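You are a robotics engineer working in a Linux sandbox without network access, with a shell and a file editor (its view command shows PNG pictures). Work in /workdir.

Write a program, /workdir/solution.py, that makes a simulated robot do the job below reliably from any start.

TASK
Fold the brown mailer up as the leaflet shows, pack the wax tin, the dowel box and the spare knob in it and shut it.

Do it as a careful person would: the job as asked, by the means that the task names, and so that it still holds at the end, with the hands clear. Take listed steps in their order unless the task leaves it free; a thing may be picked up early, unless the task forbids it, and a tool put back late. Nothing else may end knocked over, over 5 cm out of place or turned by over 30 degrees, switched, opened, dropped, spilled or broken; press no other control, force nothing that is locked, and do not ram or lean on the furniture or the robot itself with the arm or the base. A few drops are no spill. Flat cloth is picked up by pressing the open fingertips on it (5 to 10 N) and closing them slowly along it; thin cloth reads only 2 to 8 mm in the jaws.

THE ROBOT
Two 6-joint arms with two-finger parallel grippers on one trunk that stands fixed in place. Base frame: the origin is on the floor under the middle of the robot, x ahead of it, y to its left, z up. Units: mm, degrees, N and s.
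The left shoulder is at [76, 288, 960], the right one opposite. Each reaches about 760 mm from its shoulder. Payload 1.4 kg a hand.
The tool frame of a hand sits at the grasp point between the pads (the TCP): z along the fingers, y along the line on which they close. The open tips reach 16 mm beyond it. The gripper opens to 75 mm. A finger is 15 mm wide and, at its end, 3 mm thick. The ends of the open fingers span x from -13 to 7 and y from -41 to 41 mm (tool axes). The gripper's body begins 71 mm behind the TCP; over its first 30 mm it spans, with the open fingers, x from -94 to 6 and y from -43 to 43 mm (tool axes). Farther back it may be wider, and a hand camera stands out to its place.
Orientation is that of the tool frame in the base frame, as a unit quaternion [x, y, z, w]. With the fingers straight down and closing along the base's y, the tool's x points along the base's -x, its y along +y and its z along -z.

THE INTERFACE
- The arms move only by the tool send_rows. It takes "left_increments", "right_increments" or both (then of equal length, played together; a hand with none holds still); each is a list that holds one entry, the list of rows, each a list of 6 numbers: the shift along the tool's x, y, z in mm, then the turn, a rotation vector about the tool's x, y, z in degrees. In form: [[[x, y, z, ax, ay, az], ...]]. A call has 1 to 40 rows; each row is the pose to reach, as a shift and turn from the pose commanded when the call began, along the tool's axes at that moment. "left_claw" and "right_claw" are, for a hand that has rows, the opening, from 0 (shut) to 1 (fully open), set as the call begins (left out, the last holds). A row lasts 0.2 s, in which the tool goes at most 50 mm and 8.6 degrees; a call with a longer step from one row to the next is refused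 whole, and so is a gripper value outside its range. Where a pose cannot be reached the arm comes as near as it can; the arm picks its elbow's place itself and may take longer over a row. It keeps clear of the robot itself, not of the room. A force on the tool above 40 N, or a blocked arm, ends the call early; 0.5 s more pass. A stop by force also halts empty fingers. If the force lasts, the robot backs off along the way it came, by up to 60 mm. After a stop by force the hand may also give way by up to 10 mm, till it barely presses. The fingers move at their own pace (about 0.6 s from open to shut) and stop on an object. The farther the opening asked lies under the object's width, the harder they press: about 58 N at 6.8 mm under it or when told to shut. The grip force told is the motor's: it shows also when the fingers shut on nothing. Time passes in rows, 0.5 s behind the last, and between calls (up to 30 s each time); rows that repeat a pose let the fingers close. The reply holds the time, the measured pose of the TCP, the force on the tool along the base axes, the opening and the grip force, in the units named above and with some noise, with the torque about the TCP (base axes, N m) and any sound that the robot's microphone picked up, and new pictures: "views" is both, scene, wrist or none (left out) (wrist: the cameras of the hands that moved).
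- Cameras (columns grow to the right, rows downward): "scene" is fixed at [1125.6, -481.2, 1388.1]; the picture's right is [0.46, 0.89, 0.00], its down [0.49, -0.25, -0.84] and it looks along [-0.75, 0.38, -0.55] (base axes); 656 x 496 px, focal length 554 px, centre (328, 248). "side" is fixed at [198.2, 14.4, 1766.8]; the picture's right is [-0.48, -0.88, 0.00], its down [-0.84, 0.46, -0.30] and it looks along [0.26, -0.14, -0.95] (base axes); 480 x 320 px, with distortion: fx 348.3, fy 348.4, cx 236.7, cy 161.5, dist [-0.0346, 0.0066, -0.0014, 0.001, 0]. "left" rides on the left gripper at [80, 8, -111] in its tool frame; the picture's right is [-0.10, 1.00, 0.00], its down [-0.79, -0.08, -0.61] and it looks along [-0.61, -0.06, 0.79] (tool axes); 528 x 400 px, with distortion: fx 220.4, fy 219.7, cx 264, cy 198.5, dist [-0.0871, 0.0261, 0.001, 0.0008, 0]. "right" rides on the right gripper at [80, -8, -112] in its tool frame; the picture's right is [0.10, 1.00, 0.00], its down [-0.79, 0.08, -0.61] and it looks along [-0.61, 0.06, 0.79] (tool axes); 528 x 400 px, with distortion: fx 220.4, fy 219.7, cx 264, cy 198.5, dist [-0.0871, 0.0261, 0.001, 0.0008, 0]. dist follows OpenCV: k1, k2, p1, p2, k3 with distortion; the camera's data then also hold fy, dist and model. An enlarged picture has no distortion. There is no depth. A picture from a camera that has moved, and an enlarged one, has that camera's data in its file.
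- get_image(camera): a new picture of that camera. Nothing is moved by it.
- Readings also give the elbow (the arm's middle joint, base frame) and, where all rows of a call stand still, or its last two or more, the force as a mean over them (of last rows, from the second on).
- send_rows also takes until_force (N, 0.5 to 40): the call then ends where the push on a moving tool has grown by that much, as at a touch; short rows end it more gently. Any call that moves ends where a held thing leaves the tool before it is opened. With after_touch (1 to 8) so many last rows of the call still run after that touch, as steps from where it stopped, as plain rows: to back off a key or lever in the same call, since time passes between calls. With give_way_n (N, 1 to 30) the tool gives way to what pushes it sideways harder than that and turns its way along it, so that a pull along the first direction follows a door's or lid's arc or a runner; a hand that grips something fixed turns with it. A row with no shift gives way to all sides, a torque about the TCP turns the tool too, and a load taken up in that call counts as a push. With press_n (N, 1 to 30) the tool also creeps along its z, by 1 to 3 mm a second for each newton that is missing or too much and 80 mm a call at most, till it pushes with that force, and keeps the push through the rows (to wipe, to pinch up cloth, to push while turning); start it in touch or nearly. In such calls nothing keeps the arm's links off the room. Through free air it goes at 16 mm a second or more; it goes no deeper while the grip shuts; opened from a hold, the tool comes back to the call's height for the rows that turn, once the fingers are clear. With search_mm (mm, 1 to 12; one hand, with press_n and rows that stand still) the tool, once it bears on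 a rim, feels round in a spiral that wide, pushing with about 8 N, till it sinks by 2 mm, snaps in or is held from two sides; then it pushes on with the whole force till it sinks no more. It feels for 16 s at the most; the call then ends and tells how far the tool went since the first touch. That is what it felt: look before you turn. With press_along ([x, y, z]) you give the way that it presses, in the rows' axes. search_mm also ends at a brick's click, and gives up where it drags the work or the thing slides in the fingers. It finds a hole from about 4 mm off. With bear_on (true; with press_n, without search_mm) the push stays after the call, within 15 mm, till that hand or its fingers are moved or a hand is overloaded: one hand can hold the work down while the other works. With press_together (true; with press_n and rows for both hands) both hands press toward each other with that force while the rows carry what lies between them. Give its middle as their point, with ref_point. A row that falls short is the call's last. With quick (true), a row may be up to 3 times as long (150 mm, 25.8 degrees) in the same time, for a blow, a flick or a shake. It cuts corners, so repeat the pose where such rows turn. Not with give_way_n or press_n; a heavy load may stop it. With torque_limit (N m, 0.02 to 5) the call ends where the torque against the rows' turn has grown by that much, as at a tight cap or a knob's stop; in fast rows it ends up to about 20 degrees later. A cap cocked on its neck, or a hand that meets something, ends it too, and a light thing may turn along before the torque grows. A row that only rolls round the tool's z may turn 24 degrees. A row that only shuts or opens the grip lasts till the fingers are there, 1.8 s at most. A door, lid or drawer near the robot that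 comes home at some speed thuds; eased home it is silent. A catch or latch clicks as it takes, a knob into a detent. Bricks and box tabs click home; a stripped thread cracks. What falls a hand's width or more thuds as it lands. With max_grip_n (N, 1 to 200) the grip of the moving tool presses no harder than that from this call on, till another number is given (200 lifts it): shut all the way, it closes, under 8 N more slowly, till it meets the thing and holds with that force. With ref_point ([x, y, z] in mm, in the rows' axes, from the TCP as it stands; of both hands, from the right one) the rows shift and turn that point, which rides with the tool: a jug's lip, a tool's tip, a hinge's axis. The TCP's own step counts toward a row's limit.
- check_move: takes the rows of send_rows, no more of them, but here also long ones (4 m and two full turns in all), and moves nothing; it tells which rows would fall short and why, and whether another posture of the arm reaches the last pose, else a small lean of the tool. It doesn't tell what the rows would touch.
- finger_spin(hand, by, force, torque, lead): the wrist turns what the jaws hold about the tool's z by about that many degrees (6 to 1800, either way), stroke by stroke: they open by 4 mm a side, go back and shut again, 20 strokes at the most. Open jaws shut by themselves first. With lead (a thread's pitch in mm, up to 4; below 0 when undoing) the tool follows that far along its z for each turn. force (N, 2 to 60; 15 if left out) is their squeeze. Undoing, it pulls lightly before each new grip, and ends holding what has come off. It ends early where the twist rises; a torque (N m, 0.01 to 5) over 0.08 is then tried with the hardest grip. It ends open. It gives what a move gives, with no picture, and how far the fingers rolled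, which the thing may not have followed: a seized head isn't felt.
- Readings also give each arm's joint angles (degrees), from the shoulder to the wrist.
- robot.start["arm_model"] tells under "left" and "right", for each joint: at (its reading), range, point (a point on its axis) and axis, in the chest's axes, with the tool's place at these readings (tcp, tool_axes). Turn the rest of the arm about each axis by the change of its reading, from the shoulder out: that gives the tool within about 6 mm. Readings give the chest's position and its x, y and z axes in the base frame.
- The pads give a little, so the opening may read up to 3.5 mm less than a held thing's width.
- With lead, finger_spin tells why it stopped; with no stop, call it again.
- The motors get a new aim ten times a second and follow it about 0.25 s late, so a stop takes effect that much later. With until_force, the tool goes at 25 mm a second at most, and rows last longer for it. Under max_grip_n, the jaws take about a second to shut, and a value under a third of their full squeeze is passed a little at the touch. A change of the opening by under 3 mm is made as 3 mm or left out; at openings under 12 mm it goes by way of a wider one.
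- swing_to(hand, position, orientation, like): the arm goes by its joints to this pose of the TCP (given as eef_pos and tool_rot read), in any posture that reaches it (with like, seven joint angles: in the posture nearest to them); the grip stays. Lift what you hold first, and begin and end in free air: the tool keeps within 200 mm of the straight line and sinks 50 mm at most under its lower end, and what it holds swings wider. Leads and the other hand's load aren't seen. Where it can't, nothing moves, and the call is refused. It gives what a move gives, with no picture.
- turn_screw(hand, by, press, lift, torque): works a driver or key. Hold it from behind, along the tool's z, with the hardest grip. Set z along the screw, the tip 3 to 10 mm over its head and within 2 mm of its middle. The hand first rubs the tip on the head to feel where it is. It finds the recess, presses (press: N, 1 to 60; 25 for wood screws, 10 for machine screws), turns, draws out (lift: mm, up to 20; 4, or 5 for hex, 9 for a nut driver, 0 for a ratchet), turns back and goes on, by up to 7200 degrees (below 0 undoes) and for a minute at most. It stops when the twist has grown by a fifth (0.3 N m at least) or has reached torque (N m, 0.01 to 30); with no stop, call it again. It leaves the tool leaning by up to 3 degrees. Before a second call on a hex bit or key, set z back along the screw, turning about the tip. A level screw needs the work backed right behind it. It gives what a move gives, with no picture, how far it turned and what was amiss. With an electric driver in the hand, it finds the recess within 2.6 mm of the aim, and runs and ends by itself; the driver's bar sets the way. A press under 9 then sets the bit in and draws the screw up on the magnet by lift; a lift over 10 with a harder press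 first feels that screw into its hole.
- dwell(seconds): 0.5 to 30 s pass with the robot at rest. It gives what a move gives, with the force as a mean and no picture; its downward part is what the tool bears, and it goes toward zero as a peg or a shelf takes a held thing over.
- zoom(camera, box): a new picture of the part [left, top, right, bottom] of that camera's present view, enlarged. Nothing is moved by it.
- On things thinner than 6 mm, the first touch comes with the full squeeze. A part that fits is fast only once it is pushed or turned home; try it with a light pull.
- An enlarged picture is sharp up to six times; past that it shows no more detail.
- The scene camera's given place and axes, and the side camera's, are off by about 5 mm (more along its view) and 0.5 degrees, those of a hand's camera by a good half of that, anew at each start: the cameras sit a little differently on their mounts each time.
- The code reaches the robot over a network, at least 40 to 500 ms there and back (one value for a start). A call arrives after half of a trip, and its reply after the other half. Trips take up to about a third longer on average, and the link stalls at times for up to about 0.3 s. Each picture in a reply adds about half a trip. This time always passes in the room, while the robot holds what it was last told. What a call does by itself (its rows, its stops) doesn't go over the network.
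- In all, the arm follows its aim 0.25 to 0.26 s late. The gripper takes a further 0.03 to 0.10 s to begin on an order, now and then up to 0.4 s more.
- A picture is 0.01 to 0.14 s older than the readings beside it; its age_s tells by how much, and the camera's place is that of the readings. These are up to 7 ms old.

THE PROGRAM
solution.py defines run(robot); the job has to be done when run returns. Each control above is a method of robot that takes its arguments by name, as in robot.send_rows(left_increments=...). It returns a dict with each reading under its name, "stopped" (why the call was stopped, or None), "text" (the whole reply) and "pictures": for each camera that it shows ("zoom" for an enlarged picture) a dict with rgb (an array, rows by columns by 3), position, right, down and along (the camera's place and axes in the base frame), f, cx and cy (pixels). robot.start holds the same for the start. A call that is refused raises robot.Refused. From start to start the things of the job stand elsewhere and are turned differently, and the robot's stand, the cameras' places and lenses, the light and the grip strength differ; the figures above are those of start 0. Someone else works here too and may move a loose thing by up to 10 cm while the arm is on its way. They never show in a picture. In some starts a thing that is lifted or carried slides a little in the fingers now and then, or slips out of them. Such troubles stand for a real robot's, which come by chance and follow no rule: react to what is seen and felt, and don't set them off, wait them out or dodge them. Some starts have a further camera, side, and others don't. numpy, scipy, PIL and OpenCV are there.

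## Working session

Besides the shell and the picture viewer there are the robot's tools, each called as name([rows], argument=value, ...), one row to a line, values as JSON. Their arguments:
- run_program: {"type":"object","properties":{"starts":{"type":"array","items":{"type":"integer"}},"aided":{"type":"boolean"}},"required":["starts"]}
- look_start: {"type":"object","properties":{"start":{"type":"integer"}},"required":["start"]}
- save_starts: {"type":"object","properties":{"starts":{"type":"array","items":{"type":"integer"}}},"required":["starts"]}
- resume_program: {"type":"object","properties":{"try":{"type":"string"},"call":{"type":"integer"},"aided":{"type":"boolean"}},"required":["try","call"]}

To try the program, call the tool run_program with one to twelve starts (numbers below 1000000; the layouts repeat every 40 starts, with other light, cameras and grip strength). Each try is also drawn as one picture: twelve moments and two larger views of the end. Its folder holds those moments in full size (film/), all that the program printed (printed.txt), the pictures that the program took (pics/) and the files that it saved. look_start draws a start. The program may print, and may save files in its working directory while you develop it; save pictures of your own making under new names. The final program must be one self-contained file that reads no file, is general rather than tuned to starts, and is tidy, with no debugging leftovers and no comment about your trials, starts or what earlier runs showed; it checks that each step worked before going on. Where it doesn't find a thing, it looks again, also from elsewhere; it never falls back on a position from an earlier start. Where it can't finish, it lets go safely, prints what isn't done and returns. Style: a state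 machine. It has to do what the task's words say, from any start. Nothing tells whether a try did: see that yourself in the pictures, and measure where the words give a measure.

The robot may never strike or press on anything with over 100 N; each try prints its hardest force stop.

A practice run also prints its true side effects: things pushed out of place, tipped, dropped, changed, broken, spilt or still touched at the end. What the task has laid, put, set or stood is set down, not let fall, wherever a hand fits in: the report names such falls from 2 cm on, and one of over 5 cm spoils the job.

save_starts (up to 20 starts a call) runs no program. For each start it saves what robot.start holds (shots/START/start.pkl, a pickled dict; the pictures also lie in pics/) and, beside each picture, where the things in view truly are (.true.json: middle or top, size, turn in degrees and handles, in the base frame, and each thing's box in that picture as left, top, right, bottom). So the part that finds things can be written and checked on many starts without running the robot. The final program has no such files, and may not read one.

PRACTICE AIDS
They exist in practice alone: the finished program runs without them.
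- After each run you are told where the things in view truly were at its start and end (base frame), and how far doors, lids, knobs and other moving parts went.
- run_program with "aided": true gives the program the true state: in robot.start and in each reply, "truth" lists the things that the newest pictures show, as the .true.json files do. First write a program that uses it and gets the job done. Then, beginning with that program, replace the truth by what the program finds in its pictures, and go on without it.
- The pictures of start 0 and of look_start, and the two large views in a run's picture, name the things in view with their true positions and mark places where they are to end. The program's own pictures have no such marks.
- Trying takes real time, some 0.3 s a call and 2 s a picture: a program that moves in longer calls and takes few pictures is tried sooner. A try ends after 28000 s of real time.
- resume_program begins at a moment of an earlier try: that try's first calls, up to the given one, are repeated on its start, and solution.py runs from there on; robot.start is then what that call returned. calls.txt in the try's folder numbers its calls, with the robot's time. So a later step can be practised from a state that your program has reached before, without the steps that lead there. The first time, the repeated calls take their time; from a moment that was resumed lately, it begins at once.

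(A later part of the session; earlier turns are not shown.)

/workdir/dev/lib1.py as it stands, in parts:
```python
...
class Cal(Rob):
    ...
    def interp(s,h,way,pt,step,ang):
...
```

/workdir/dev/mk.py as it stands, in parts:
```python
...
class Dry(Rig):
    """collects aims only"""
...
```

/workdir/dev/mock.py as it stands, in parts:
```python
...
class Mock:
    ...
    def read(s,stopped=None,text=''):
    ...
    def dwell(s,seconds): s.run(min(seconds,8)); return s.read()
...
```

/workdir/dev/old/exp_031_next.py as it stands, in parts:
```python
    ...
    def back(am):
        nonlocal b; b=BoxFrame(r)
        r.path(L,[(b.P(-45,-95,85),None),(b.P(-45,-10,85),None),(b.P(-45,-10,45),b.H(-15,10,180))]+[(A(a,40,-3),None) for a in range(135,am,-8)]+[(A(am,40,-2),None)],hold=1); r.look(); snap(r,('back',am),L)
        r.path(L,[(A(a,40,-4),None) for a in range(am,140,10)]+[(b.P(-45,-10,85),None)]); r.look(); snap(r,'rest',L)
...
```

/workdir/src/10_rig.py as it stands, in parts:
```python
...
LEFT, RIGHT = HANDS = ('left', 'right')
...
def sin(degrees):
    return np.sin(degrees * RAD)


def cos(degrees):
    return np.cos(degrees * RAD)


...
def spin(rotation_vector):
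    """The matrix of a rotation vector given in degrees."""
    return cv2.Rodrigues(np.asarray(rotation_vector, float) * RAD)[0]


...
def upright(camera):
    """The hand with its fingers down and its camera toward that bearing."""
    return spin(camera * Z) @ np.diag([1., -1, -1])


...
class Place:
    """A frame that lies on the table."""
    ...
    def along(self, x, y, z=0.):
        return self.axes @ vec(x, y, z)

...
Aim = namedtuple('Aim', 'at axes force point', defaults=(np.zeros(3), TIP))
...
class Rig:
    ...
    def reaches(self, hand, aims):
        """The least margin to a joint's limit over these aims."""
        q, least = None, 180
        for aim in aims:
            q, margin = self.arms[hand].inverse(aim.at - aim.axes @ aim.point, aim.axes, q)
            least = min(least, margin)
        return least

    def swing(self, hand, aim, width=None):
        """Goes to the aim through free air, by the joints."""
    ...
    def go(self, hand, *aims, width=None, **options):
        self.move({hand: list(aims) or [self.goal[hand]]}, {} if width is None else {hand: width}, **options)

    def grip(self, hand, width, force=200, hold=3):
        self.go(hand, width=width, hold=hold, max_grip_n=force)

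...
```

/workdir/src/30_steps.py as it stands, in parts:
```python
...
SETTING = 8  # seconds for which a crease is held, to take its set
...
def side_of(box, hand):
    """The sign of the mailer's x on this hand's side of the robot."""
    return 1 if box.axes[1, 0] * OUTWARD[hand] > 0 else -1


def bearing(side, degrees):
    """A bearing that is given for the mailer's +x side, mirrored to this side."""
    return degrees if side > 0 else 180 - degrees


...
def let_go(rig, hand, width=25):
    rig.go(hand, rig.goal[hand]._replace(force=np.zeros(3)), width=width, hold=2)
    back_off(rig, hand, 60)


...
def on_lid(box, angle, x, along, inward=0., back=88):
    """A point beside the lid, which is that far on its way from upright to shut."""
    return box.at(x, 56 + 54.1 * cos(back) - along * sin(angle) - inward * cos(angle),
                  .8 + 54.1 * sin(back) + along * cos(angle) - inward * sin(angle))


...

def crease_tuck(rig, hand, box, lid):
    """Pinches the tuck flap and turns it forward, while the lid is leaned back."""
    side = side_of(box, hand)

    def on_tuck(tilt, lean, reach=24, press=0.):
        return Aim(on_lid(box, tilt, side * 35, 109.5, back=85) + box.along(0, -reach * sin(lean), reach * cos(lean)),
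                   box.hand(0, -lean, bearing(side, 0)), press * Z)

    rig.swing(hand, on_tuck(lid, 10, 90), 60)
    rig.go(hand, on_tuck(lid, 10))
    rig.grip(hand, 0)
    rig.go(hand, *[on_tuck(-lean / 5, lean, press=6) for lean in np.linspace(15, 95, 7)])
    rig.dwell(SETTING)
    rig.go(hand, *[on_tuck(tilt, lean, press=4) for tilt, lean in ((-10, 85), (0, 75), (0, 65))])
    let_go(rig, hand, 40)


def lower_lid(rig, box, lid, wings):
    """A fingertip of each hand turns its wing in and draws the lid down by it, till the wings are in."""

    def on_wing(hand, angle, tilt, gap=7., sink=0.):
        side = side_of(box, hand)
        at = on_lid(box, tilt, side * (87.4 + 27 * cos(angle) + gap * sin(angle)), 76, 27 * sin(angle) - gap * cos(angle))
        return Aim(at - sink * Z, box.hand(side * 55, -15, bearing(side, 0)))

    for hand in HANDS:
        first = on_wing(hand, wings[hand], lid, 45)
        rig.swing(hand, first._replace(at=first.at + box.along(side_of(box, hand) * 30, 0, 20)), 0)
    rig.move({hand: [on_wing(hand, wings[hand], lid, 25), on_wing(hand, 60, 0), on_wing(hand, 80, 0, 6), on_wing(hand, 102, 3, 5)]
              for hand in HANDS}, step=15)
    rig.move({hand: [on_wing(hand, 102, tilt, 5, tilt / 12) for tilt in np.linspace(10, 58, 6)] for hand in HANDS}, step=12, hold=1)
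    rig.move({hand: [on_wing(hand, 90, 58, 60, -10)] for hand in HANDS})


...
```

```bash
cd /workdir; cat dev/mock.py dev/mk.py dev/m5.py dev/cl.py
```

```text
"""Local physics mock-up (dev only) with the robot's API."""
import numpy as np, mujoco, pickle, cv2
from scipy.spatial.transform import Rotation as Ro
from scipy.spatial import ConvexHull
_src=open('/workdir/dev/lib0.py').read().replace("LOG=open('log.txt','w')",''); _g={}; exec(_src,_g); Kin,V,rot,unit=_g['Kin'],_g['V'],_g['rot'],_g['unit']
def arc(cx,cy,r,a0,a1,n=4): return [(cx+r*np.cos(a),cy+r*np.sin(a)) for a in np.radians(np.linspace(a0,a1,n))]
def rect(x0,x1,y0,y1): return [(x0,y0),(x1,y0),(x1,y1),(x0,y1)]
def sym(p): return p+[(-x,y) for x,y in p[::-1]]
PAN={'base':(None,None,None,rect(-95.7,95.7,-56,56),0),
 'front wall':('base',(0,-56),(-1,0),rect(-93.4,93.4,-109.3,-56),187),
 'back wall':('base',(0,56),(1,0),rect(-93.4,93.4,56,110.1),187),
 'lid':('back wall',(0,110.1),(1,0),rect(-87.4,87.4,110.1,219.6),175),
 'tuck flap':('lid',(0,219.6),(1,0),sym([(83.3,219.6)]+arc(61.3,247.2,22,0,90)),167)}
for n,s in (('right',1),('left',-1)):
    f=lambda P: [(s*x,y) for x,y in P]; ax=(0,-s)
    ear=[(93.4,57.7),(143,57.7),(145.5,60.5),(145.5,92),(120,106),(93.4,108.5)]
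    PAN[n+' front ear']=('front wall',(s*93.4,-83),ax,f([(x,-y) for x,y in ear]),51)
    PAN[n+' back ear']=('back wall',(s*93.4,83),ax,f(ear),51)
    PAN[n+' lid wing']=('lid',(s*87.4,165),ax,f([(87.4,216),(133.4,200),(133.4,165),(130,152),(122,139),(112,125.5),(100,115.5),(87.4,111)]),104)
    PAN[n+' outer wall']=('base',(s*95.7,0),ax,f(rect(95.7,149.8,-56,56)),112)
    PAN[n+' wall top']=(n+' outer wall',(s*149.8,0),ax,f(rect(149.8,154.6,-54,54)),110)
    PAN[n+' inner wall']=(n+' wall top',(s*154.6,0),ax,f([(154.6,-53.5),(207.5,-51),(207.5,51),(154.6,53.5)]),107)
def fmt(a,k=1e-3): return ' '.join('%.6g'%(v*k) for v in np.ravel(a))
class Refused(Exception): pass
class Mock:
    Refused=Refused
    def __init__(s,pose=(350,0,-90),edge=200,bend={},items={},lo=-100,hi=178,stiff=.7,mu=.55,latched=()):
        st=pickle.load(open('/workdir/shots/9/start.pkl','rb')); s.am=st['arm_model']
        s.kin={h:Kin(s.am[h],V(0,0,960)) for h in ('left','right')}
        meshes=[]; s.shape={}
        def mesh(name,pts,rgb,extra=''):
            meshes.append(f'<mesh name="{name}" vertex="{fmt(pts)}"/>'); s.shape[name]=(np.array(pts,float),rgb)
            return f'<geom name="{name}" type="mesh" mesh="{name}" {extra}/>'
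        def box(x0,x1,y0,y1,z0,z1): return [(x,y,z) for x in (x0,x1) for y in (y0,y1) for z in (z0,z1)]
        def cyl(a,b,r):
            a,b=np.array(a,float),np.array(b,float); d=unit(b-a); u=unit(np.cross(d,[.3,.5,.8])); v=np.cross(d,u)
            return [c+r*(u*np.cos(t)+v*np.sin(t)) for c in (a,b) for t in np.arange(10)*np.pi/5]
        def panel(n):
            par,o,ax,poly,L=PAN[n]; id=n.replace(' ','_'); area=ConvexHull(poly).volume
            g=mesh(id,[(x,y,z) for x,y in poly for z in (-.8,.8)],(90,140,190),f'mass="{area*8e-7+1e-4}" friction="{mu}" contype="1" conaffinity="15" solref="0.004 1"')
            j='<freejoint name="box"/>' if par is None else f'<joint name="{id}" pos="{fmt((*o,0))}" axis="{ax[0]} {ax[1]} 0" range="{lo} {hi}" stiffness="{stiff*L*1e-3}" damping="{L*1.5e-5}" frictionloss="{stiff*L*1e-3*.145}" solreffriction="0.002 1" solimpfriction="0.999 0.9999 0.001" armature="2e-5" solreflimit="0.004 1"/>'
            pos=f'pos="{fmt((pose[0],pose[1],740.8))}" euler="0 0 {pose[2]}"' if par is None else ''
            return f'<body name="{id}" {pos}>{j}{g}'+''.join(panel(c) for c in PAN if PAN[c][0]==n)+'</body>'
        arms='';act='';eq=''
        for h,ct,ca in (('left',2,13),('right',4,11)):
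            K=s.kin[h]; T=lambda P: np.array(P,float)@K.R.T+K.tcp; c=f'contype="{ct}" conaffinity="{ca}" mass="0" friction="0.7" solref="0.004 1"'; col=(70,70,70) if h=='left' else (100,80,70)
            P=K.pt; W=T([(-44,0,-166)])[0]; x=''
            geo=['',mesh(h+'1',cyl(P[1],P[2],36),(200,200,200),c),mesh(h+'2',cyl(P[2],P[3],34),(200,200,200),c),
                 mesh(h+'3',cyl(P[3]-34*K.ax[3],P[3]+34*K.ax[3],34),col,c)+mesh(h+'3b',cyl(P[4],P[4]-K.ax[5]*0+ (P[3]-P[4])*.5,32),col,c),
                 mesh(h+'4',cyl(W+K.ax[4]*60,W-K.ax[4]*30,30),col,c),
                 mesh(h+'body',T(box(-95,7,-44,44,-95,-60)),col,c)+mesh(h+'rail',T(box(-94,6,-40,40,-60,-54)+box(-66,6,-20,20,-54,-42)),col,c)+mesh(h+'cyl',T(cyl((-44,0,-101),(-44,0,-170),29)),col,c)
                 +mesh(h+'stalk',T(box(-20,80,-6,6,-128,-116)),col,c)+mesh(h+'cam',T(box(72,104,-20 if h=='right' else -8,8 if h=='right' else 20,-136,-102)),col,c)]
            for sg,fn in ((1,'a'),(-1,'b')):
                def sec(z,x0,t): return [(x,sg*y,z) for x in (x0,6) for y in (0,t)]
                cf=c.replace('solref="0.004 1"','solref="0.006 1"')
                geo[5]+=f'<body gravcomp="1"><inertial pos="{fmt(K.tcp)}" mass="0.05" diaginertia="1e-4 1e-4 1e-4"/><joint name="{h}{fn}" type="slide" axis="{fmt(sg*K.R[:,1],1)}" range="0 0.0375" damping="20" armature="0.1"/>'\
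                  +mesh(h+fn+'0',T(sec(16,-6,2.5)+sec(-15,-33,7)),col,cf)+mesh(h+fn+'1',T(sec(-15,-33,7)+sec(-42,-62,17)+sec(-60,-62,22)),col,cf.replace('0.7','0.5'))+'</body>'
            for k in range(6):
                m=(.5,1.2,1,.4,.3,.6)[k]; cm=(P[0],(P[1]+P[2])/2,(P[2]+P[3])/2,P[3],P[4],T([(-44,0,-100)])[0])[k]
                x+=f'<body gravcomp="1"><inertial pos="{fmt(cm)}" mass="{m}" diaginertia="0.002 0.002 0.002"/><joint name="{h}{k}" pos="{fmt(P[k])}" axis="{fmt(K.ax[k],1)}" armature="{.05 if k<3 else .003}" damping="{(30,30,25,.7,.7,.5)[k]}" frictionloss="{.4 if k<3 else .02}"/>'+geo[k]
                act+=f'<position name="{h}{k}" joint="{h}{k}" kp="{_g["KP"][k]}"/>'
            arms+=x+'</body>'*6
            act+=f'<position name="{h}g" joint="{h}a" kp="34000" forcelimited="true" forcerange="-116 116"/>'; eq+=f'<joint joint1="{h}a" joint2="{h}b" solref="0.003 1"/>'
        it=''
        for n,(x,y,yaw) in items.items():
            pts={'wax tin':cyl((0,0,-10),(0,0,10),26),'dowel box':box(-30,30,-19,19,-10,10),'spare knob':cyl((0,0,-11),(0,0,11),17)}[n]
            it+=f'<body name="{n}" pos="{fmt((x,y,751.5))}" euler="0 0 {yaw}"><freejoint/>'+mesh(n,pts,(80,200,80),'mass="0.03" friction="0.5" contype="1" conaffinity="15"')+'</body>'
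        beam=mesh('beam',box(-80,166,-435,435,800,861),(40,40,40),'contype="8" conaffinity="0"')
        card=panel('base')
        xml=f'''<mujoco><option timestep="0.001" integrator="implicitfast" cone="elliptic" impratio="10"><flag multiccd="enable"/></option><default><geom solimp="0.95 0.99 0.001"/></default><asset>{"".join(meshes)}</asset><worldbody>
        <geom name="table" type="box" pos="{fmt((edge+500,0,715))}" size="0.5 0.8 0.025" friction="{mu}" contype="8" conaffinity="0" solref="0.004 1"/>{beam}{card}{arms}{it}</worldbody><actuator>{act}</actuator><equality>{eq}</equality></mujoco>'''
        m=s.m=mujoco.MjModel.from_xml_string(xml); d=s.d=mujoco.MjData(m); s.edge=edge; s.items=list(items)
        s.hn=[n for n in PAN if n!='base']; s.hq=np.array([m.joint(n.replace(' ','_')).qposadr[0] for n in s.hn]); s.peak=np.zeros((3,len(s.hn)))
        for n,a in bend.items(): i=s.hn.index(n); d.qpos[s.hq[i]]=np.radians(a); s.peak[0,i]=(a-8.3)/.55+24; s.peak[2,i]=a-8.3
        s.fixed=[s.hn.index(f'{a} {b}') for a in latched for b in ('outer wall','wall top','inner wall')]
        for i in s.fixed: d.qpos[s.hq[i]]=np.pi/2; j=m.joint(s.hn[i].replace(' ','_')); j.stiffness=4; m.dof_damping[j.dofadr]=.02
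        s.jq={h:np.array([m.joint(h+str(k)).qposadr[0] for k in range(6)]) for h in s.kin}; s.ac={h:np.array([m.actuator(h+str(k)).id for k in range(6)]) for h in s.kin}
        s.cmd={};s.aim={};s.claw={};s.gw={}
        for h,y in (('left',480),('right',-480)):
            p,R=V(260,y,914),np.diag([-1.,1,-1]); q=s.kin[h].ik(p,R)[0]; s.cmd[h]=(p,R); s.aim[h]=q
            d.qpos[s.jq[h]]=d.ctrl[s.ac[h]]=q-s.kin[h].at; s.claw[h]=s.gw[h]=.0375
            for f in 'ab': d.qpos[m.joint(h+f).qposadr[0]]=.0375
        s.warn=set(); s.film=[]; s.run(.3); s.start=s.read(); s.start['arm_model']=s.am; s.every=None
    def q(s,h): return s.d.qpos[s.jq[h]]+s.kin[h].at
    def wrench(s,h):
        J=s.kin[h].fk(s.q(h))[2].copy(); J[:3]/=1000
        return np.linalg.solve(J.T,s.d.qfrc_constraint[[s.m.joint(h+str(k)).dofadr[0] for k in range(6)]])
    def run(s,T,to={}):
        m,d=s.m,s.d; n=int(round(T/.005)); a0={h:s.aim[h].copy() for h in to}
        for i in range(n):
            for h in to: d.ctrl[s.ac[h]]=a0[h]+(to[h]-a0[h])*(i+1)/n-s.kin[h].at
            for h in s.kin:
                s.gw[h]+=np.clip(s.claw[h]-s.gw[h],-.0003,.0003); d.ctrl[m.actuator(h+'g').id]=s.gw[h]
            a=np.degrees(d.qpos[s.hq]); s.peak[0]=np.maximum(s.peak[0],a); s.peak[1]+=(1-s.peak[1])*.001*(a>s.peak[0]-4)*(a>30); E=np.maximum(24,(.45-.07*s.peak[1])*s.peak[0]+13.2-1.6*s.peak[1])
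            s.peak[2]=np.clip(s.peak[2],a-E,a+27+.2*np.abs(s.peak[2])); s.peak[2,s.fixed]=90; m.qpos_spring[s.hq]=np.radians(s.peak[2])
            mujoco.mj_step(m,d,5)
        s.aim.update(to)
            a,b=sorted((m.geom(c.geom1).name,m.geom(c.geom2).name))
            rob=[x for x in (a,b) if x.startswith(('left','right')) and '_' not in x]
            if rob and not(len(rob)==1 and rob[0][-2:] in('a0','b0','a1','b1')): s.warn.add(a+'|'+b)
        if not hasattr(s,'pairs'):
            gl=lambda h:[m.geom(n).id for n in s.shape if n.startswith(h) and '_' not in n and n[len(h):]!='1']
            s.pairs=[(a,b) for a in gl('left') for b in gl('right')]+[(a,m.geom('beam').id) for a in gl('left')+gl('right')]; s.near=(99,'')
        for a,b in s.pairs:
            if np.linalg.norm(d.geom_xpos[a]-d.geom_xpos[b])<m.geom_rbound[a]+m.geom_rbound[b]+.025:
                g=1000*mujoco.mj_geomDistance(m,d,a,b,.025,None)
                if g<24 and g!=0: s.near=min(s.near,(g,m.geom(a).name+'|'+m.geom(b).name))
        if getattr(s,'every',None) and d.time-s.tl>=s.every: s.snap('%.1f'%d.time); s.tl=d.time
    def read(s,stopped=None,text=''):
        d=s.d; r=dict(stopped=stopped,text=text,clock=d.time,pictures={}); r['chest position']=[0,0,960]
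        for h,K in s.kin.items():
            q=s.q(h); p,R=K.fk(q)[:2]; w=s.wrench(h)
            r.update({h+'_eef_pos':list(p),h+'_tool_rot':list(Ro.from_matrix(R).as_quat()),h+'_force':list(w[:3]),h+'_moment':list(w[3:]),h+'_joint angles':list(np.degrees(np.insert(q,2,0))),
              h+'_gripper_width':round(2000*d.qpos[s.m.joint(h+'a').qposadr[0]],1),h+'_grip_force':round(-d.actuator_force[s.m.actuator(h+'g').id]/2,1)})
        b=d.body('base'); R=b.xmat.reshape(3,3)
        r['truth']=[dict(name='brown mailer',centre=list(b.xpos*1000),yaw=np.degrees(np.arctan2(R[1,0],R[0,0])),tilt=np.degrees(np.arccos(min(1,R[2,2]))),R=R.copy())]+[dict(name='brown mailer '+n,now=np.degrees(d.qpos[i])) for n,i in zip(s.hn,s.hq)]
        for n in s.items: b=d.body(n); r['truth'].append(dict(name=n,centre=list(b.xpos*1000),yaw=np.degrees(np.arctan2(b.xmat[3],b.xmat[0]))))
        if s.warn: r['text']+='\ntouch '+' '.join(sorted(s.warn)); s.warn=set()
        if s.near[0]<24: r['text']+='\nnear %.0f %s'%s.near; s.near=(99,'')
        return r
    def send_rows(s,**k):
        hs=[h for h in s.kin if h+'_increments' in k]; c0=dict(s.cmd); text=''
        for h in hs:
            if k.get(h+'_claw') is not None: s.claw[h]=k[h+'_claw']*.0375
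            if 'max_grip_n' in k: s.m.actuator_forcerange[s.m.actuator(h+'g').id]=(-2*min(58,k['max_grip_n']),116)
        for i in range(len(k[hs[0]+'_increments'][0])):
            to={}
            for h in hs:
                row=np.array(k[h+'_increments'][0][i]); p,R=c0[h]; P=(p+R@row[:3],R@Ro.from_rotvec(row[3:],degrees=True).as_matrix())
                if np.linalg.norm(P[0]-s.cmd[h][0])>50.01 or np.degrees(Ro.from_matrix(P[1].T@s.cmd[h][1]).magnitude())>8.61: raise Refused('row steps too far')
                q,mg=s.kin[h].ik(*P,s.aim[h])
                if mg<0: return s.read(None,f'{h} hand out of reach {np.degrees(q).round()} {mg:.0f}')
                to[h]=q; s.cmd[h]=P
            s.run(.2,to)
            for h in hs:
                if np.linalg.norm(s.wrench(h)[:3])>40:
                    for g in hs: s.cmd[g]=s.kin[g].fk(s.q(g))[:2]
                    s.run(.5,{g:s.q(g) for g in hs}); return s.read('force')
        s.run(.4); return s.read()
    def swing_to(s,hand,position,orientation,like=None):
        P=(np.array(position),Ro.from_quat(orientation).as_matrix()); q,mg=s.kin[hand].ik(*P)
        if mg<0: raise Refused(f'no way {np.degrees(q).round()}')
        q0=s.aim[hand].copy()
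        for i in range(6): s.run(.2,{hand:q0+(q-q0)*(i+1)/6})
        s.cmd[hand]=P; s.run(.4); return s.read()
    def dwell(s,seconds): s.run(min(seconds,8)); return s.read()
    def get_image(s,camera): return s.read()
    def state(s): return pickle.dumps((s.d.qpos.copy(),s.d.ctrl.copy(),s.peak,s.cmd,s.aim,s.claw,s.gw,s.m.actuator_forcerange.copy()))
    def restore(s,b):
        s.d.qpos[:],s.d.ctrl[:],s.peak,s.cmd,s.aim,s.claw,s.gw,s.m.actuator_forcerange[:]=pickle.loads(b); s.d.qvel[:]=0; s.run(.05); s.start=dict(s.read(),arm_model=s.am)
    def snap(s,tag=''):
        d=s.d; s.film.append((tag,{n:(d.body(s.m.geom(n).bodyid[0]).xpos*1000,d.body(s.m.geom(n).bodyid[0]).xmat.reshape(3,3).copy()) for n in s.shape}))
    def draw(s,fr,az,el,W=420,H=330,scale=.95):
        tag,poses=fr; c,B=poses['base']; yaw=np.degrees(np.arctan2(B[1,0],B[0,0])); Rz=rot([0,0,1],yaw+az)
        right=Rz@V(1,0,0); fw=Rz@rot([1,0,0],-el)@V(0,1,0); up=np.cross(right,fw); c=V(c[0],c[1],815)
        img=np.full((H,W,3),235,np.uint8); zb=np.full((H,W),1e9,np.float32); L=unit(-fw+up*.6+right*.3)
        if not hasattr(s,'hull'): s.hull={n:ConvexHull(p) for n,(p,_) in s.shape.items()}
        for n,(pts,col) in s.shape.items():
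            if n=='beam' or n[-1] in '12' and n[-2] not in 'ab': continue
            hd=[h for h in ('left','right') if n.startswith(h) and '_' not in n]
            if hd and np.linalg.norm((poses[hd[0]+'body'][1]@s.shape[hd[0]+'body'][0].mean(0)+poses[hd[0]+'body'][0]-c)[:2])>370: continue
            p,R=poses[n]; P=pts@R.T+p-c; uv=np.c_[W/2+P@right*scale,H/2-P@up*scale]; z=P@fw; hu=s.hull[n]
            for t,e in zip(hu.simplices,hu.equations):
                N=R@e[:3]
                if N@fw>-1e-3: continue
                x0,y0=np.maximum(np.floor(uv[t].min(0)),0).astype(int); x1,y1=np.minimum(np.ceil(uv[t].max(0))+1,(W,H)).astype(int)
                if x1<=x0 or y1<=y0: continue
                mk=np.zeros((y1-y0,x1-x0),np.uint8); cv2.fillConvexPoly(mk,np.round((uv[t]-(x0,y0))*16).astype(np.int32),1,shift=4)
                gx,gy=np.meshgrid(np.arange(x0,x1),np.arange(y0,y1))
                zz=np.clip(z[t[0]]-((gx-uv[t[0],0])*(N@right)-(gy-uv[t[0],1])*(N@up))/scale/(N@fw),z[t].min(),z[t].max())
                ok=(mk>0)&(zz<zb[y0:y1,x0:x1]); zb[y0:y1,x0:x1][ok]=zz[ok]
                k=(.55+.6*max(0,N@L))*(1 if n not in [x.replace(' ','_') for x in PAN] else 1-.1*(list(s.shape).index(n)%3))
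                img[y0:y1,x0:x1][ok]=np.clip(np.array(col)*k,0,255)
        g=np.minimum(zb,2000); edge=(np.abs(cv2.Laplacian(g,cv2.CV_32F))>6); img[edge]=img[edge]//2
        cv2.putText(img,str(tag),(3,12),0,.45,(0,0,200),1); return img
    def show(s,views=((0,30),),cols=4,out='/workdir/dev/v.png',frames=None,**k):
        from mont import mont
        mont([s.draw(f,*v,**k) for f in (frames or s.film) for v in views],out,cols)
def lib(robot):
    import sys
    g={}; exec(_src.replace('file=LOG,','')+open('/workdir/dev/lib1.py').read(),g)
    g['Cal'].save=lambda s:None; g['Cal'].zoom=lambda s,*a:None
    def begin(robot,start=None):
        r=g['Cal'](robot); r.th={h:np.zeros(24) for h in r.kin}; return r
    g['begin']=begin; return g
"""from mk import * : mock + sources + overlay; stage(name, f) runs f from the saved previous stage"""
import sys,glob,pickle; sys.path.insert(0,'/workdir/dev')
from mock import Mock
exec(compile(''.join(open(f).read() for f in sorted(glob.glob('/workdir/src/*.py'))+['/workdir/dev/aid.py']),'all','exec'))
def keep(rig,name): pickle.dump((rig.robot.state(),rig.sent,{h:tuple(g) for h,g in rig.goal.items()}),open(f'/workdir/dev/st_{name}.pkl','wb'))
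def load(name,**k):
    robot=Mock(**k); b,sent,goal=pickle.load(open(f'/workdir/dev/st_{name}.pkl','rb')); robot.restore(b); rig=begin(robot); rig.sent=sent; rig.goal={h:Aim(*g) for h,g in goal.items()}; state(); return rig
class Dry(Rig):
    """collects aims only"""
    def __init__(s):
        st=pickle.load(open('/workdir/shots/9/start.pkl','rb')); s.arms={h:Arm(st['arm_model'][h],vec(0,0,960)) for h in HANDS}; s.goal={}; s.aims={h:[] for h in HANDS}
    def move(s,ways,widths={},**k):
        for h,w in ways.items(): s.aims[h]+=w; s.goal[h]=w[-1]
    def swing(s,h,a,w=0): s.move({h:[a]})
    def park(s,h): pass
    def width(s,h): return 60
    def here(s,h,point=TIP): g=s.goal[h]; return Aim(g.at+g.axes@(point-g.point),g.axes,point=point)
def margins(f,box):
    d=Dry(); f(d,box); out=[]
    for h in HANDS:
        m=[(d.reaches(h,[a]),i) for i,a in enumerate(d.aims[h])] or [(99,0)]; out.append('%3.0f@%-2d'%min(m))
    return ' '.join(out)
from mk import *
def made(**k):
    b=Place(395,0,-90); it={n:(*b.at(x,-3)[:2],0) for n,x in (('wax tin',-48),('dowel box',7),('spare knob',54))}
    robot=Mock((395,0,-90),edge=160,bend={'front wall':88,'back wall':86,**{f'{a} {b} ear':90 for a in HANDS for b in ('front','back')}},latched=HANDS,items=it,**k)
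    return robot,begin(robot)
if __name__=='__main__':
  robot,rig=made(); state()
  try:
    box=peek(rig); crease_wings(rig,box,hinge('back wall')+hinge('lid')-90); rig.park(LEFT); rig.park(RIGHT)
    box=peek(rig); crease_tuck(rig,RIGHT,box,hinge('back wall')+hinge('lid')-90); rig.park(RIGHT); box=peek(rig); keep(rig,'flaps')
    lower_lid(rig,box,hinge('back wall')+hinge('lid')-90,{h:hinge(h+' lid wing') for h in HANDS}); box=peek(rig)
    tuck_in(rig,RIGHT,box,hinge('back wall')+hinge('lid')-90,hinge('tuck flap')); rig.dwell(3); peek(rig); log(robot.d.time)
  finally: robot.snap(); robot.show(((-60,20),),5,frames=robot.film[-25:],scale=.7,W=310,H=250)
"""clearance search in the mock: best hand orientation for a tip position (sampled points against the hand's planes)"""
from mk import *
import mujoco, itertools
from scipy.spatial import ConvexHull
def setup(rig,**ang):
    r=rig.robot
    for n,a in ang.items(): r.d.qpos[r.m.joint(n).qposadr[0]]=np.radians(a)
    mujoco.mj_kinematics(r.m,r.d)
def put(rig,hand,aim,width,q=None):
    r=rig.robot; q,mg=rig.arms[hand].inverse(aim.at-aim.axes@aim.point,aim.axes,q)
    r.d.qpos[r.jq[hand]]=q-r.kin[hand].at
    for f in 'ab': r.d.qpos[r.m.joint(hand+f).qposadr[0]]=width/2000
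    mujoco.mj_kinematics(r.m,r.d); return mg
_S={}
def sampled(r,n):
    if n not in _S:
        p=r.shape[n][0]; h=ConvexHull(p); out=[]; gap=25 if n=='beam' else 7 if '_' in n or n in('base','lid') else 12
        for t in h.simplices:
            a,b,c=p[t]; k=int(max(np.linalg.norm(a-b),np.linalg.norm(a-c),np.linalg.norm(b-c))/gap)+1
            out+=[a+(b-a)*i/k+(c-a)*j/k for i in range(k+1) for j in range(k+1-i)]
        out=np.array(out); _,i=np.unique((out/(gap*.7)).round(),axis=0,return_index=True)
        _S[n]=np.vstack([out[i],p]),np.unique(h.equations.round(5),axis=0)
    return _S[n]
def frame(r,n): b=r.d.body(r.m.geom(n).bodyid[0]); return b.xpos*1000,b.xmat.reshape(3,3)
def world(rig,hand,ignore=()):
    """the points of everything but this arm"""
    r=rig.robot; P=[];N=[]
    for n in r.shape:
        if n.startswith(hand) and '_' not in n or n in ignore or n[-1]=='1' and n[-2] not in 'ab': continue
        p,R=frame(r,n); x=sampled(r,n)[0]@R.T+p; P.append(x); N+=[n]*len(x)
    return np.vstack(P),np.array(N)
def join(*ws): return np.vstack([w[0] for w in ws]),np.concatenate([w[1] for w in ws])
def clear(rig,hand,aim,W,width=0,tips=(),cap=40):
    """tips: panels that the fingers may touch"""
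    r=rig.robot; mg=put(rig,hand,aim,width)
    if mg<0: return -99,'reach',mg
    P,N=W; best=(cap,''); ok=~np.isin(N,tips)
    for a in r.shape:
        if not a.startswith(hand) or '_' in a or a==hand+'1': continue
        p,R=frame(r,a); pts=r.shape[a][0]@R.T+p; E=sampled(r,a)[1]; fin=a[-2:] in('a0','b0','a1','b1')
        if a[-2:] not in('a0','b0'): best=min(best,(pts[:,2].min()-740,a[len(hand):]+'|table'))
        near=((P>pts.min(0)-cap)&(P<pts.max(0)+cap)).all(1)
        if fin: near&=ok
        if near.any():
            g=(((P[near]-p)@R)@E[:,:3].T+E[:,3]).max(1); best=min(best,(g.min(),a[len(hand):]+'|'+N[near][g.argmin()]))
    return *best,mg
def aim_of(box,hand,at,p): side=side_of(box,hand); return Aim(box.at(side*at[0],*at[1:]),box.hand(side*p[0],p[1],bearing(side,p[2])))
def search(rig,hand,box,at,W,lx,ly,cam,top=3,**k):
    out=[]
    for p in itertools.product(lx,ly,cam):
        g,who,mg=clear(rig,hand,aim_of(box,hand,at,p),W,**k)
        out.append((min(g,2*mg),p,g,who,mg))
    out.sort(key=lambda o:-o[0]); return ' ; '.join('%s %.0f %s m%.0f'%o[1:] for o in out[:top])
def still(pose=(385,0,-90),**ang):
    robot=Mock(pose,edge=160); rig=begin(robot); setup(rig,**ang); return rig,Place(*pose)
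```

```bash
cd /workdir/dev; cat > m6.py <<'E'
from mk import *
d=Dry()
for bx in (370,395):
  box=Place(bx,0,-90)
  for hand in (RIGHT,):
    side=side_of(box,hand)
    for cam in (0,-90,90,180):
      for out in (0,20,35,50,65,80):
        def on_tuck(tilt, lean, reach=24, x=50):
            return Aim(on_lid(box, tilt, side * x, 109.5, back=85) + box.along(0, -reach * sin(lean), reach * cos(lean)),
                   box.axes @ spin(lean * X) @ spin(side * out * Y) @ upright(bearing(side, 0)))
        if cam: continue
        a=on_tuck(0,0); ap=a._replace(at=a.at-50*a.axes[:,2])
        print(bx,out,'%4.0f'%d.reaches(hand,[ap]),*['%4.0f'%d.reaches(hand,[on_tuck(-l/5,l)]) for l in (0,15,30,45,60,75,95,110)])
E
python3 m6.py
```

```text
370 0  -99   -3   23   45   55   44   35  -13  -40
370 20    9   20   42   62   50   37   25  -21  -42
370 35   23   34   55   57   42   29   16  -25  -43
370 50   35   42   48   49   36   26   10  -25  -41
370 65   24   27   31   35   35   27    8  -20  -34
370 80    9   13   16   18   20   21    6  -11  -21
395 0  -99  -99   20   44   56   46   38  -10  -35
395 20    3   16   40   60   55   41   27  -17  -37
395 35   19   30   53   55   46   34   19  -20  -38
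395 50   32   42   47   53   42   31   14  -20  -36
395 65   24   27   31   34   38   33   12  -15  -29
395 80    9   13   15   17   19   20   11   -7  -17
```

```bash
cd /workdir; python3 - <<'E'
import re
s=open('src/30_steps.py').read()
a=s.index('def crease_tuck'); b=s.index('def lower_lid')
s=s[:a]+'''def crease_tuck(rig, hand, box, lid):
    """Pinches the tuck flap and turns it forward, while the lid is leaned back."""
    side = side_of(box, hand)

    def on_tuck(tilt, lean, press=0., reach=26):
        return Aim(on_lid(box, tilt, side * 35, 109.5) + box.along(0, -reach * sin(lean), reach * cos(lean)),
                   box.axes @ spin(lean * X) @ spin(side * np.interp(lean, (0, 60), (40, 15)) * Y) @ upright(bearing(side, 0)),
                   press * Z)

    astride = on_tuck(lid, lid)
    rig.swing(hand, astride._replace(at=astride.at - 60 * astride.axes[:, 2]), 60)
    rig.go(hand, astride)
    rig.grip(hand, 0)
    rig.go(hand, *[on_tuck(-lean / 3.5, lean, 5) for lean in np.linspace(15, 82, 7)])
    rig.dwell(SETTING)
    rig.go(hand, *[on_tuck(tilt, lean, 3) for tilt, lean in ((-12, 75), (0, 70))])
    let_go(rig, hand, 40)


'''+s[b:]
open('src/30_steps.py','w').write(s)
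E
cd dev; time python3 m5.py
```

```text
2 LOOK 395,0,740,-89 fw=88 bw=84 rfe=90 rbe=90 row=90 rwt=90 riw=90 lfe=90 lbe=90 low=90 lwt=90 liw=90
5 crease_win.move l w60 e[0 0 0] F[2 1 0] r w60 e[0 0 0] F[ 2 -1  0] 395,0,740,-90
6 crease_win.move l w1 e[1 0 0] F[2 0 0] r w1 e[2 0 0] F[0 0 0] 394,0,740,-89
7 crease_win.move l w1 e[-3  0 -3] F[-1  2  2] r w1 e[-3  0 -3] F[-1 -1  2] 394,0,740,-89 lid=7 rlw=92 llw=91
9 crease_win.move l w1 e[-3  1 -3] F[-2 -3  1] r w1 e[-2 -1 -3] F[-1  2  2] 394,0,740,-89 bw=89 lid=2 rlw=52 llw=51
10 crease_win.move l w30 e[0 0 0] F[0 0 0] r w30 e[0 0 0] F[0 0 0] 394,0,740,-89 bw=85
11 crease_win.move l w30 e[0 0 0] F[ 2 -2 -1] r w30 e[0 0 0] F[ 2  2 -1] 394,0,740,-89
15 LOOK 394,0,740,-89 fw=87 bw=84 lid=2 rfe=90 rbe=90 rlw=51 row=90 rwt=90 riw=90 lfe=90 lbe=90 llw=51 low=90 lwt=90 liw=90
17 crease_tuc.go r w60 e[0 0 0] F[1 0 1] 394,0,740,-89
18 crease_tuc.grip r w1 e[1 0 0] F[0 0 0] 394,0,740,-89
19 crease_tuc.go r w1 e[ 1 -5  2] F[ 1 -2  7] 393,2,740,-90 bw=82 lid=-9 tf=100
21 crease_tuc.go r w1 e[ 0 -3 -3] F[2 0 1] 392,1,740,-89 lid=14 tf=64
22 crease_tuc.let_go r w40 e[0 0 0] F[0 0 0] 392,1,740,-89 lid=8 tf=58
23 crease_tuc.let_go r w40 e[0 0 0] F[ 2  1 -1] 392,1,740,-89
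26 LOOK 392,1,740,-89 fw=86 bw=82 lid=8 tf=58 rfe=89 rbe=89 rlw=51 row=90 rwt=90 riw=90 lfe=89 lbe=89 llw=50 low=90 lwt=90 liw=90
29 lower_lid.move l w0 e[ 1  4 -2] F[2 3 0] r w0 e[ 1 -4 -2] F[ 2 -3  0] 392,1,740,-89 lid=11 rlw=92 llw=92
30 lower_lid.move l w-0 e[-1  3 -3] F[-1  3  2] r w-0 e[-1 -3 -3] F[-1 -3  2] 392,1,740,-89 bw=84 lid=64
31 lower_lid.move l w0 e[ 0  0 -1] F[ 0 -2 -2] r w0 e[ 0  0 -1] F[ 0  2 -1] 392,1,740,-89 rlw=87 llw=87
33 LOOK 392,1,740,-89 fw=86 bw=85 lid=63 tf=58 rfe=89 rbe=89 rlw=87 row=89 rwt=90 riw=90 lfe=89 lbe=89 llw=87 low=89 lwt=90 liw=90
36 tuck_in.move r w-0 e[0 0 0] F[-3 -1  2] l w0 e[0 0 0] F[2 0 0] 392,1,740,-89 lid=61
37 tuck_in.move r w-0 e[ 0 -1  0] F[-4 -1  3] l w-0 e[3 0 1] F[2 0 0] 400,2,740,-86 lid=68 tf=84
   text  near 11 right4|beam
38 tuck_in.move r w-0 e[-2 -1 -2] F[-1 -1  1] l w-0 e[ 5 -1  3] F[1 1 4] 402,2,740,-86 lid=79 tf=70
   text  near 17 right4|beam
39 tuck_in.back_off r w0 e[0 0 0] F[ 2  2 -1] 402,2,740,-86 bw=86 tf=58
40 tuck_in.go l w-0 e[1 0 2] F[-3  2 22] 402,3,740,-85 fw=91 bw=91 lid=89 tf=41
41 tuck_in.lift_off l w0 e[0 0 0] F[ 0  0 -1] 402,3,740,-85
44 LOOK 402,3,740,-85 fw=91 bw=91 lid=88 tf=42 rfe=89 rbe=89 rlw=87 row=90 rwt=91 riw=91 lfe=89 lbe=89 llw=87 low=90 lwt=91 liw=91
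90.50000000006807
real	0m23.407s
user	0m22.830s
sys	0m0.121s
```

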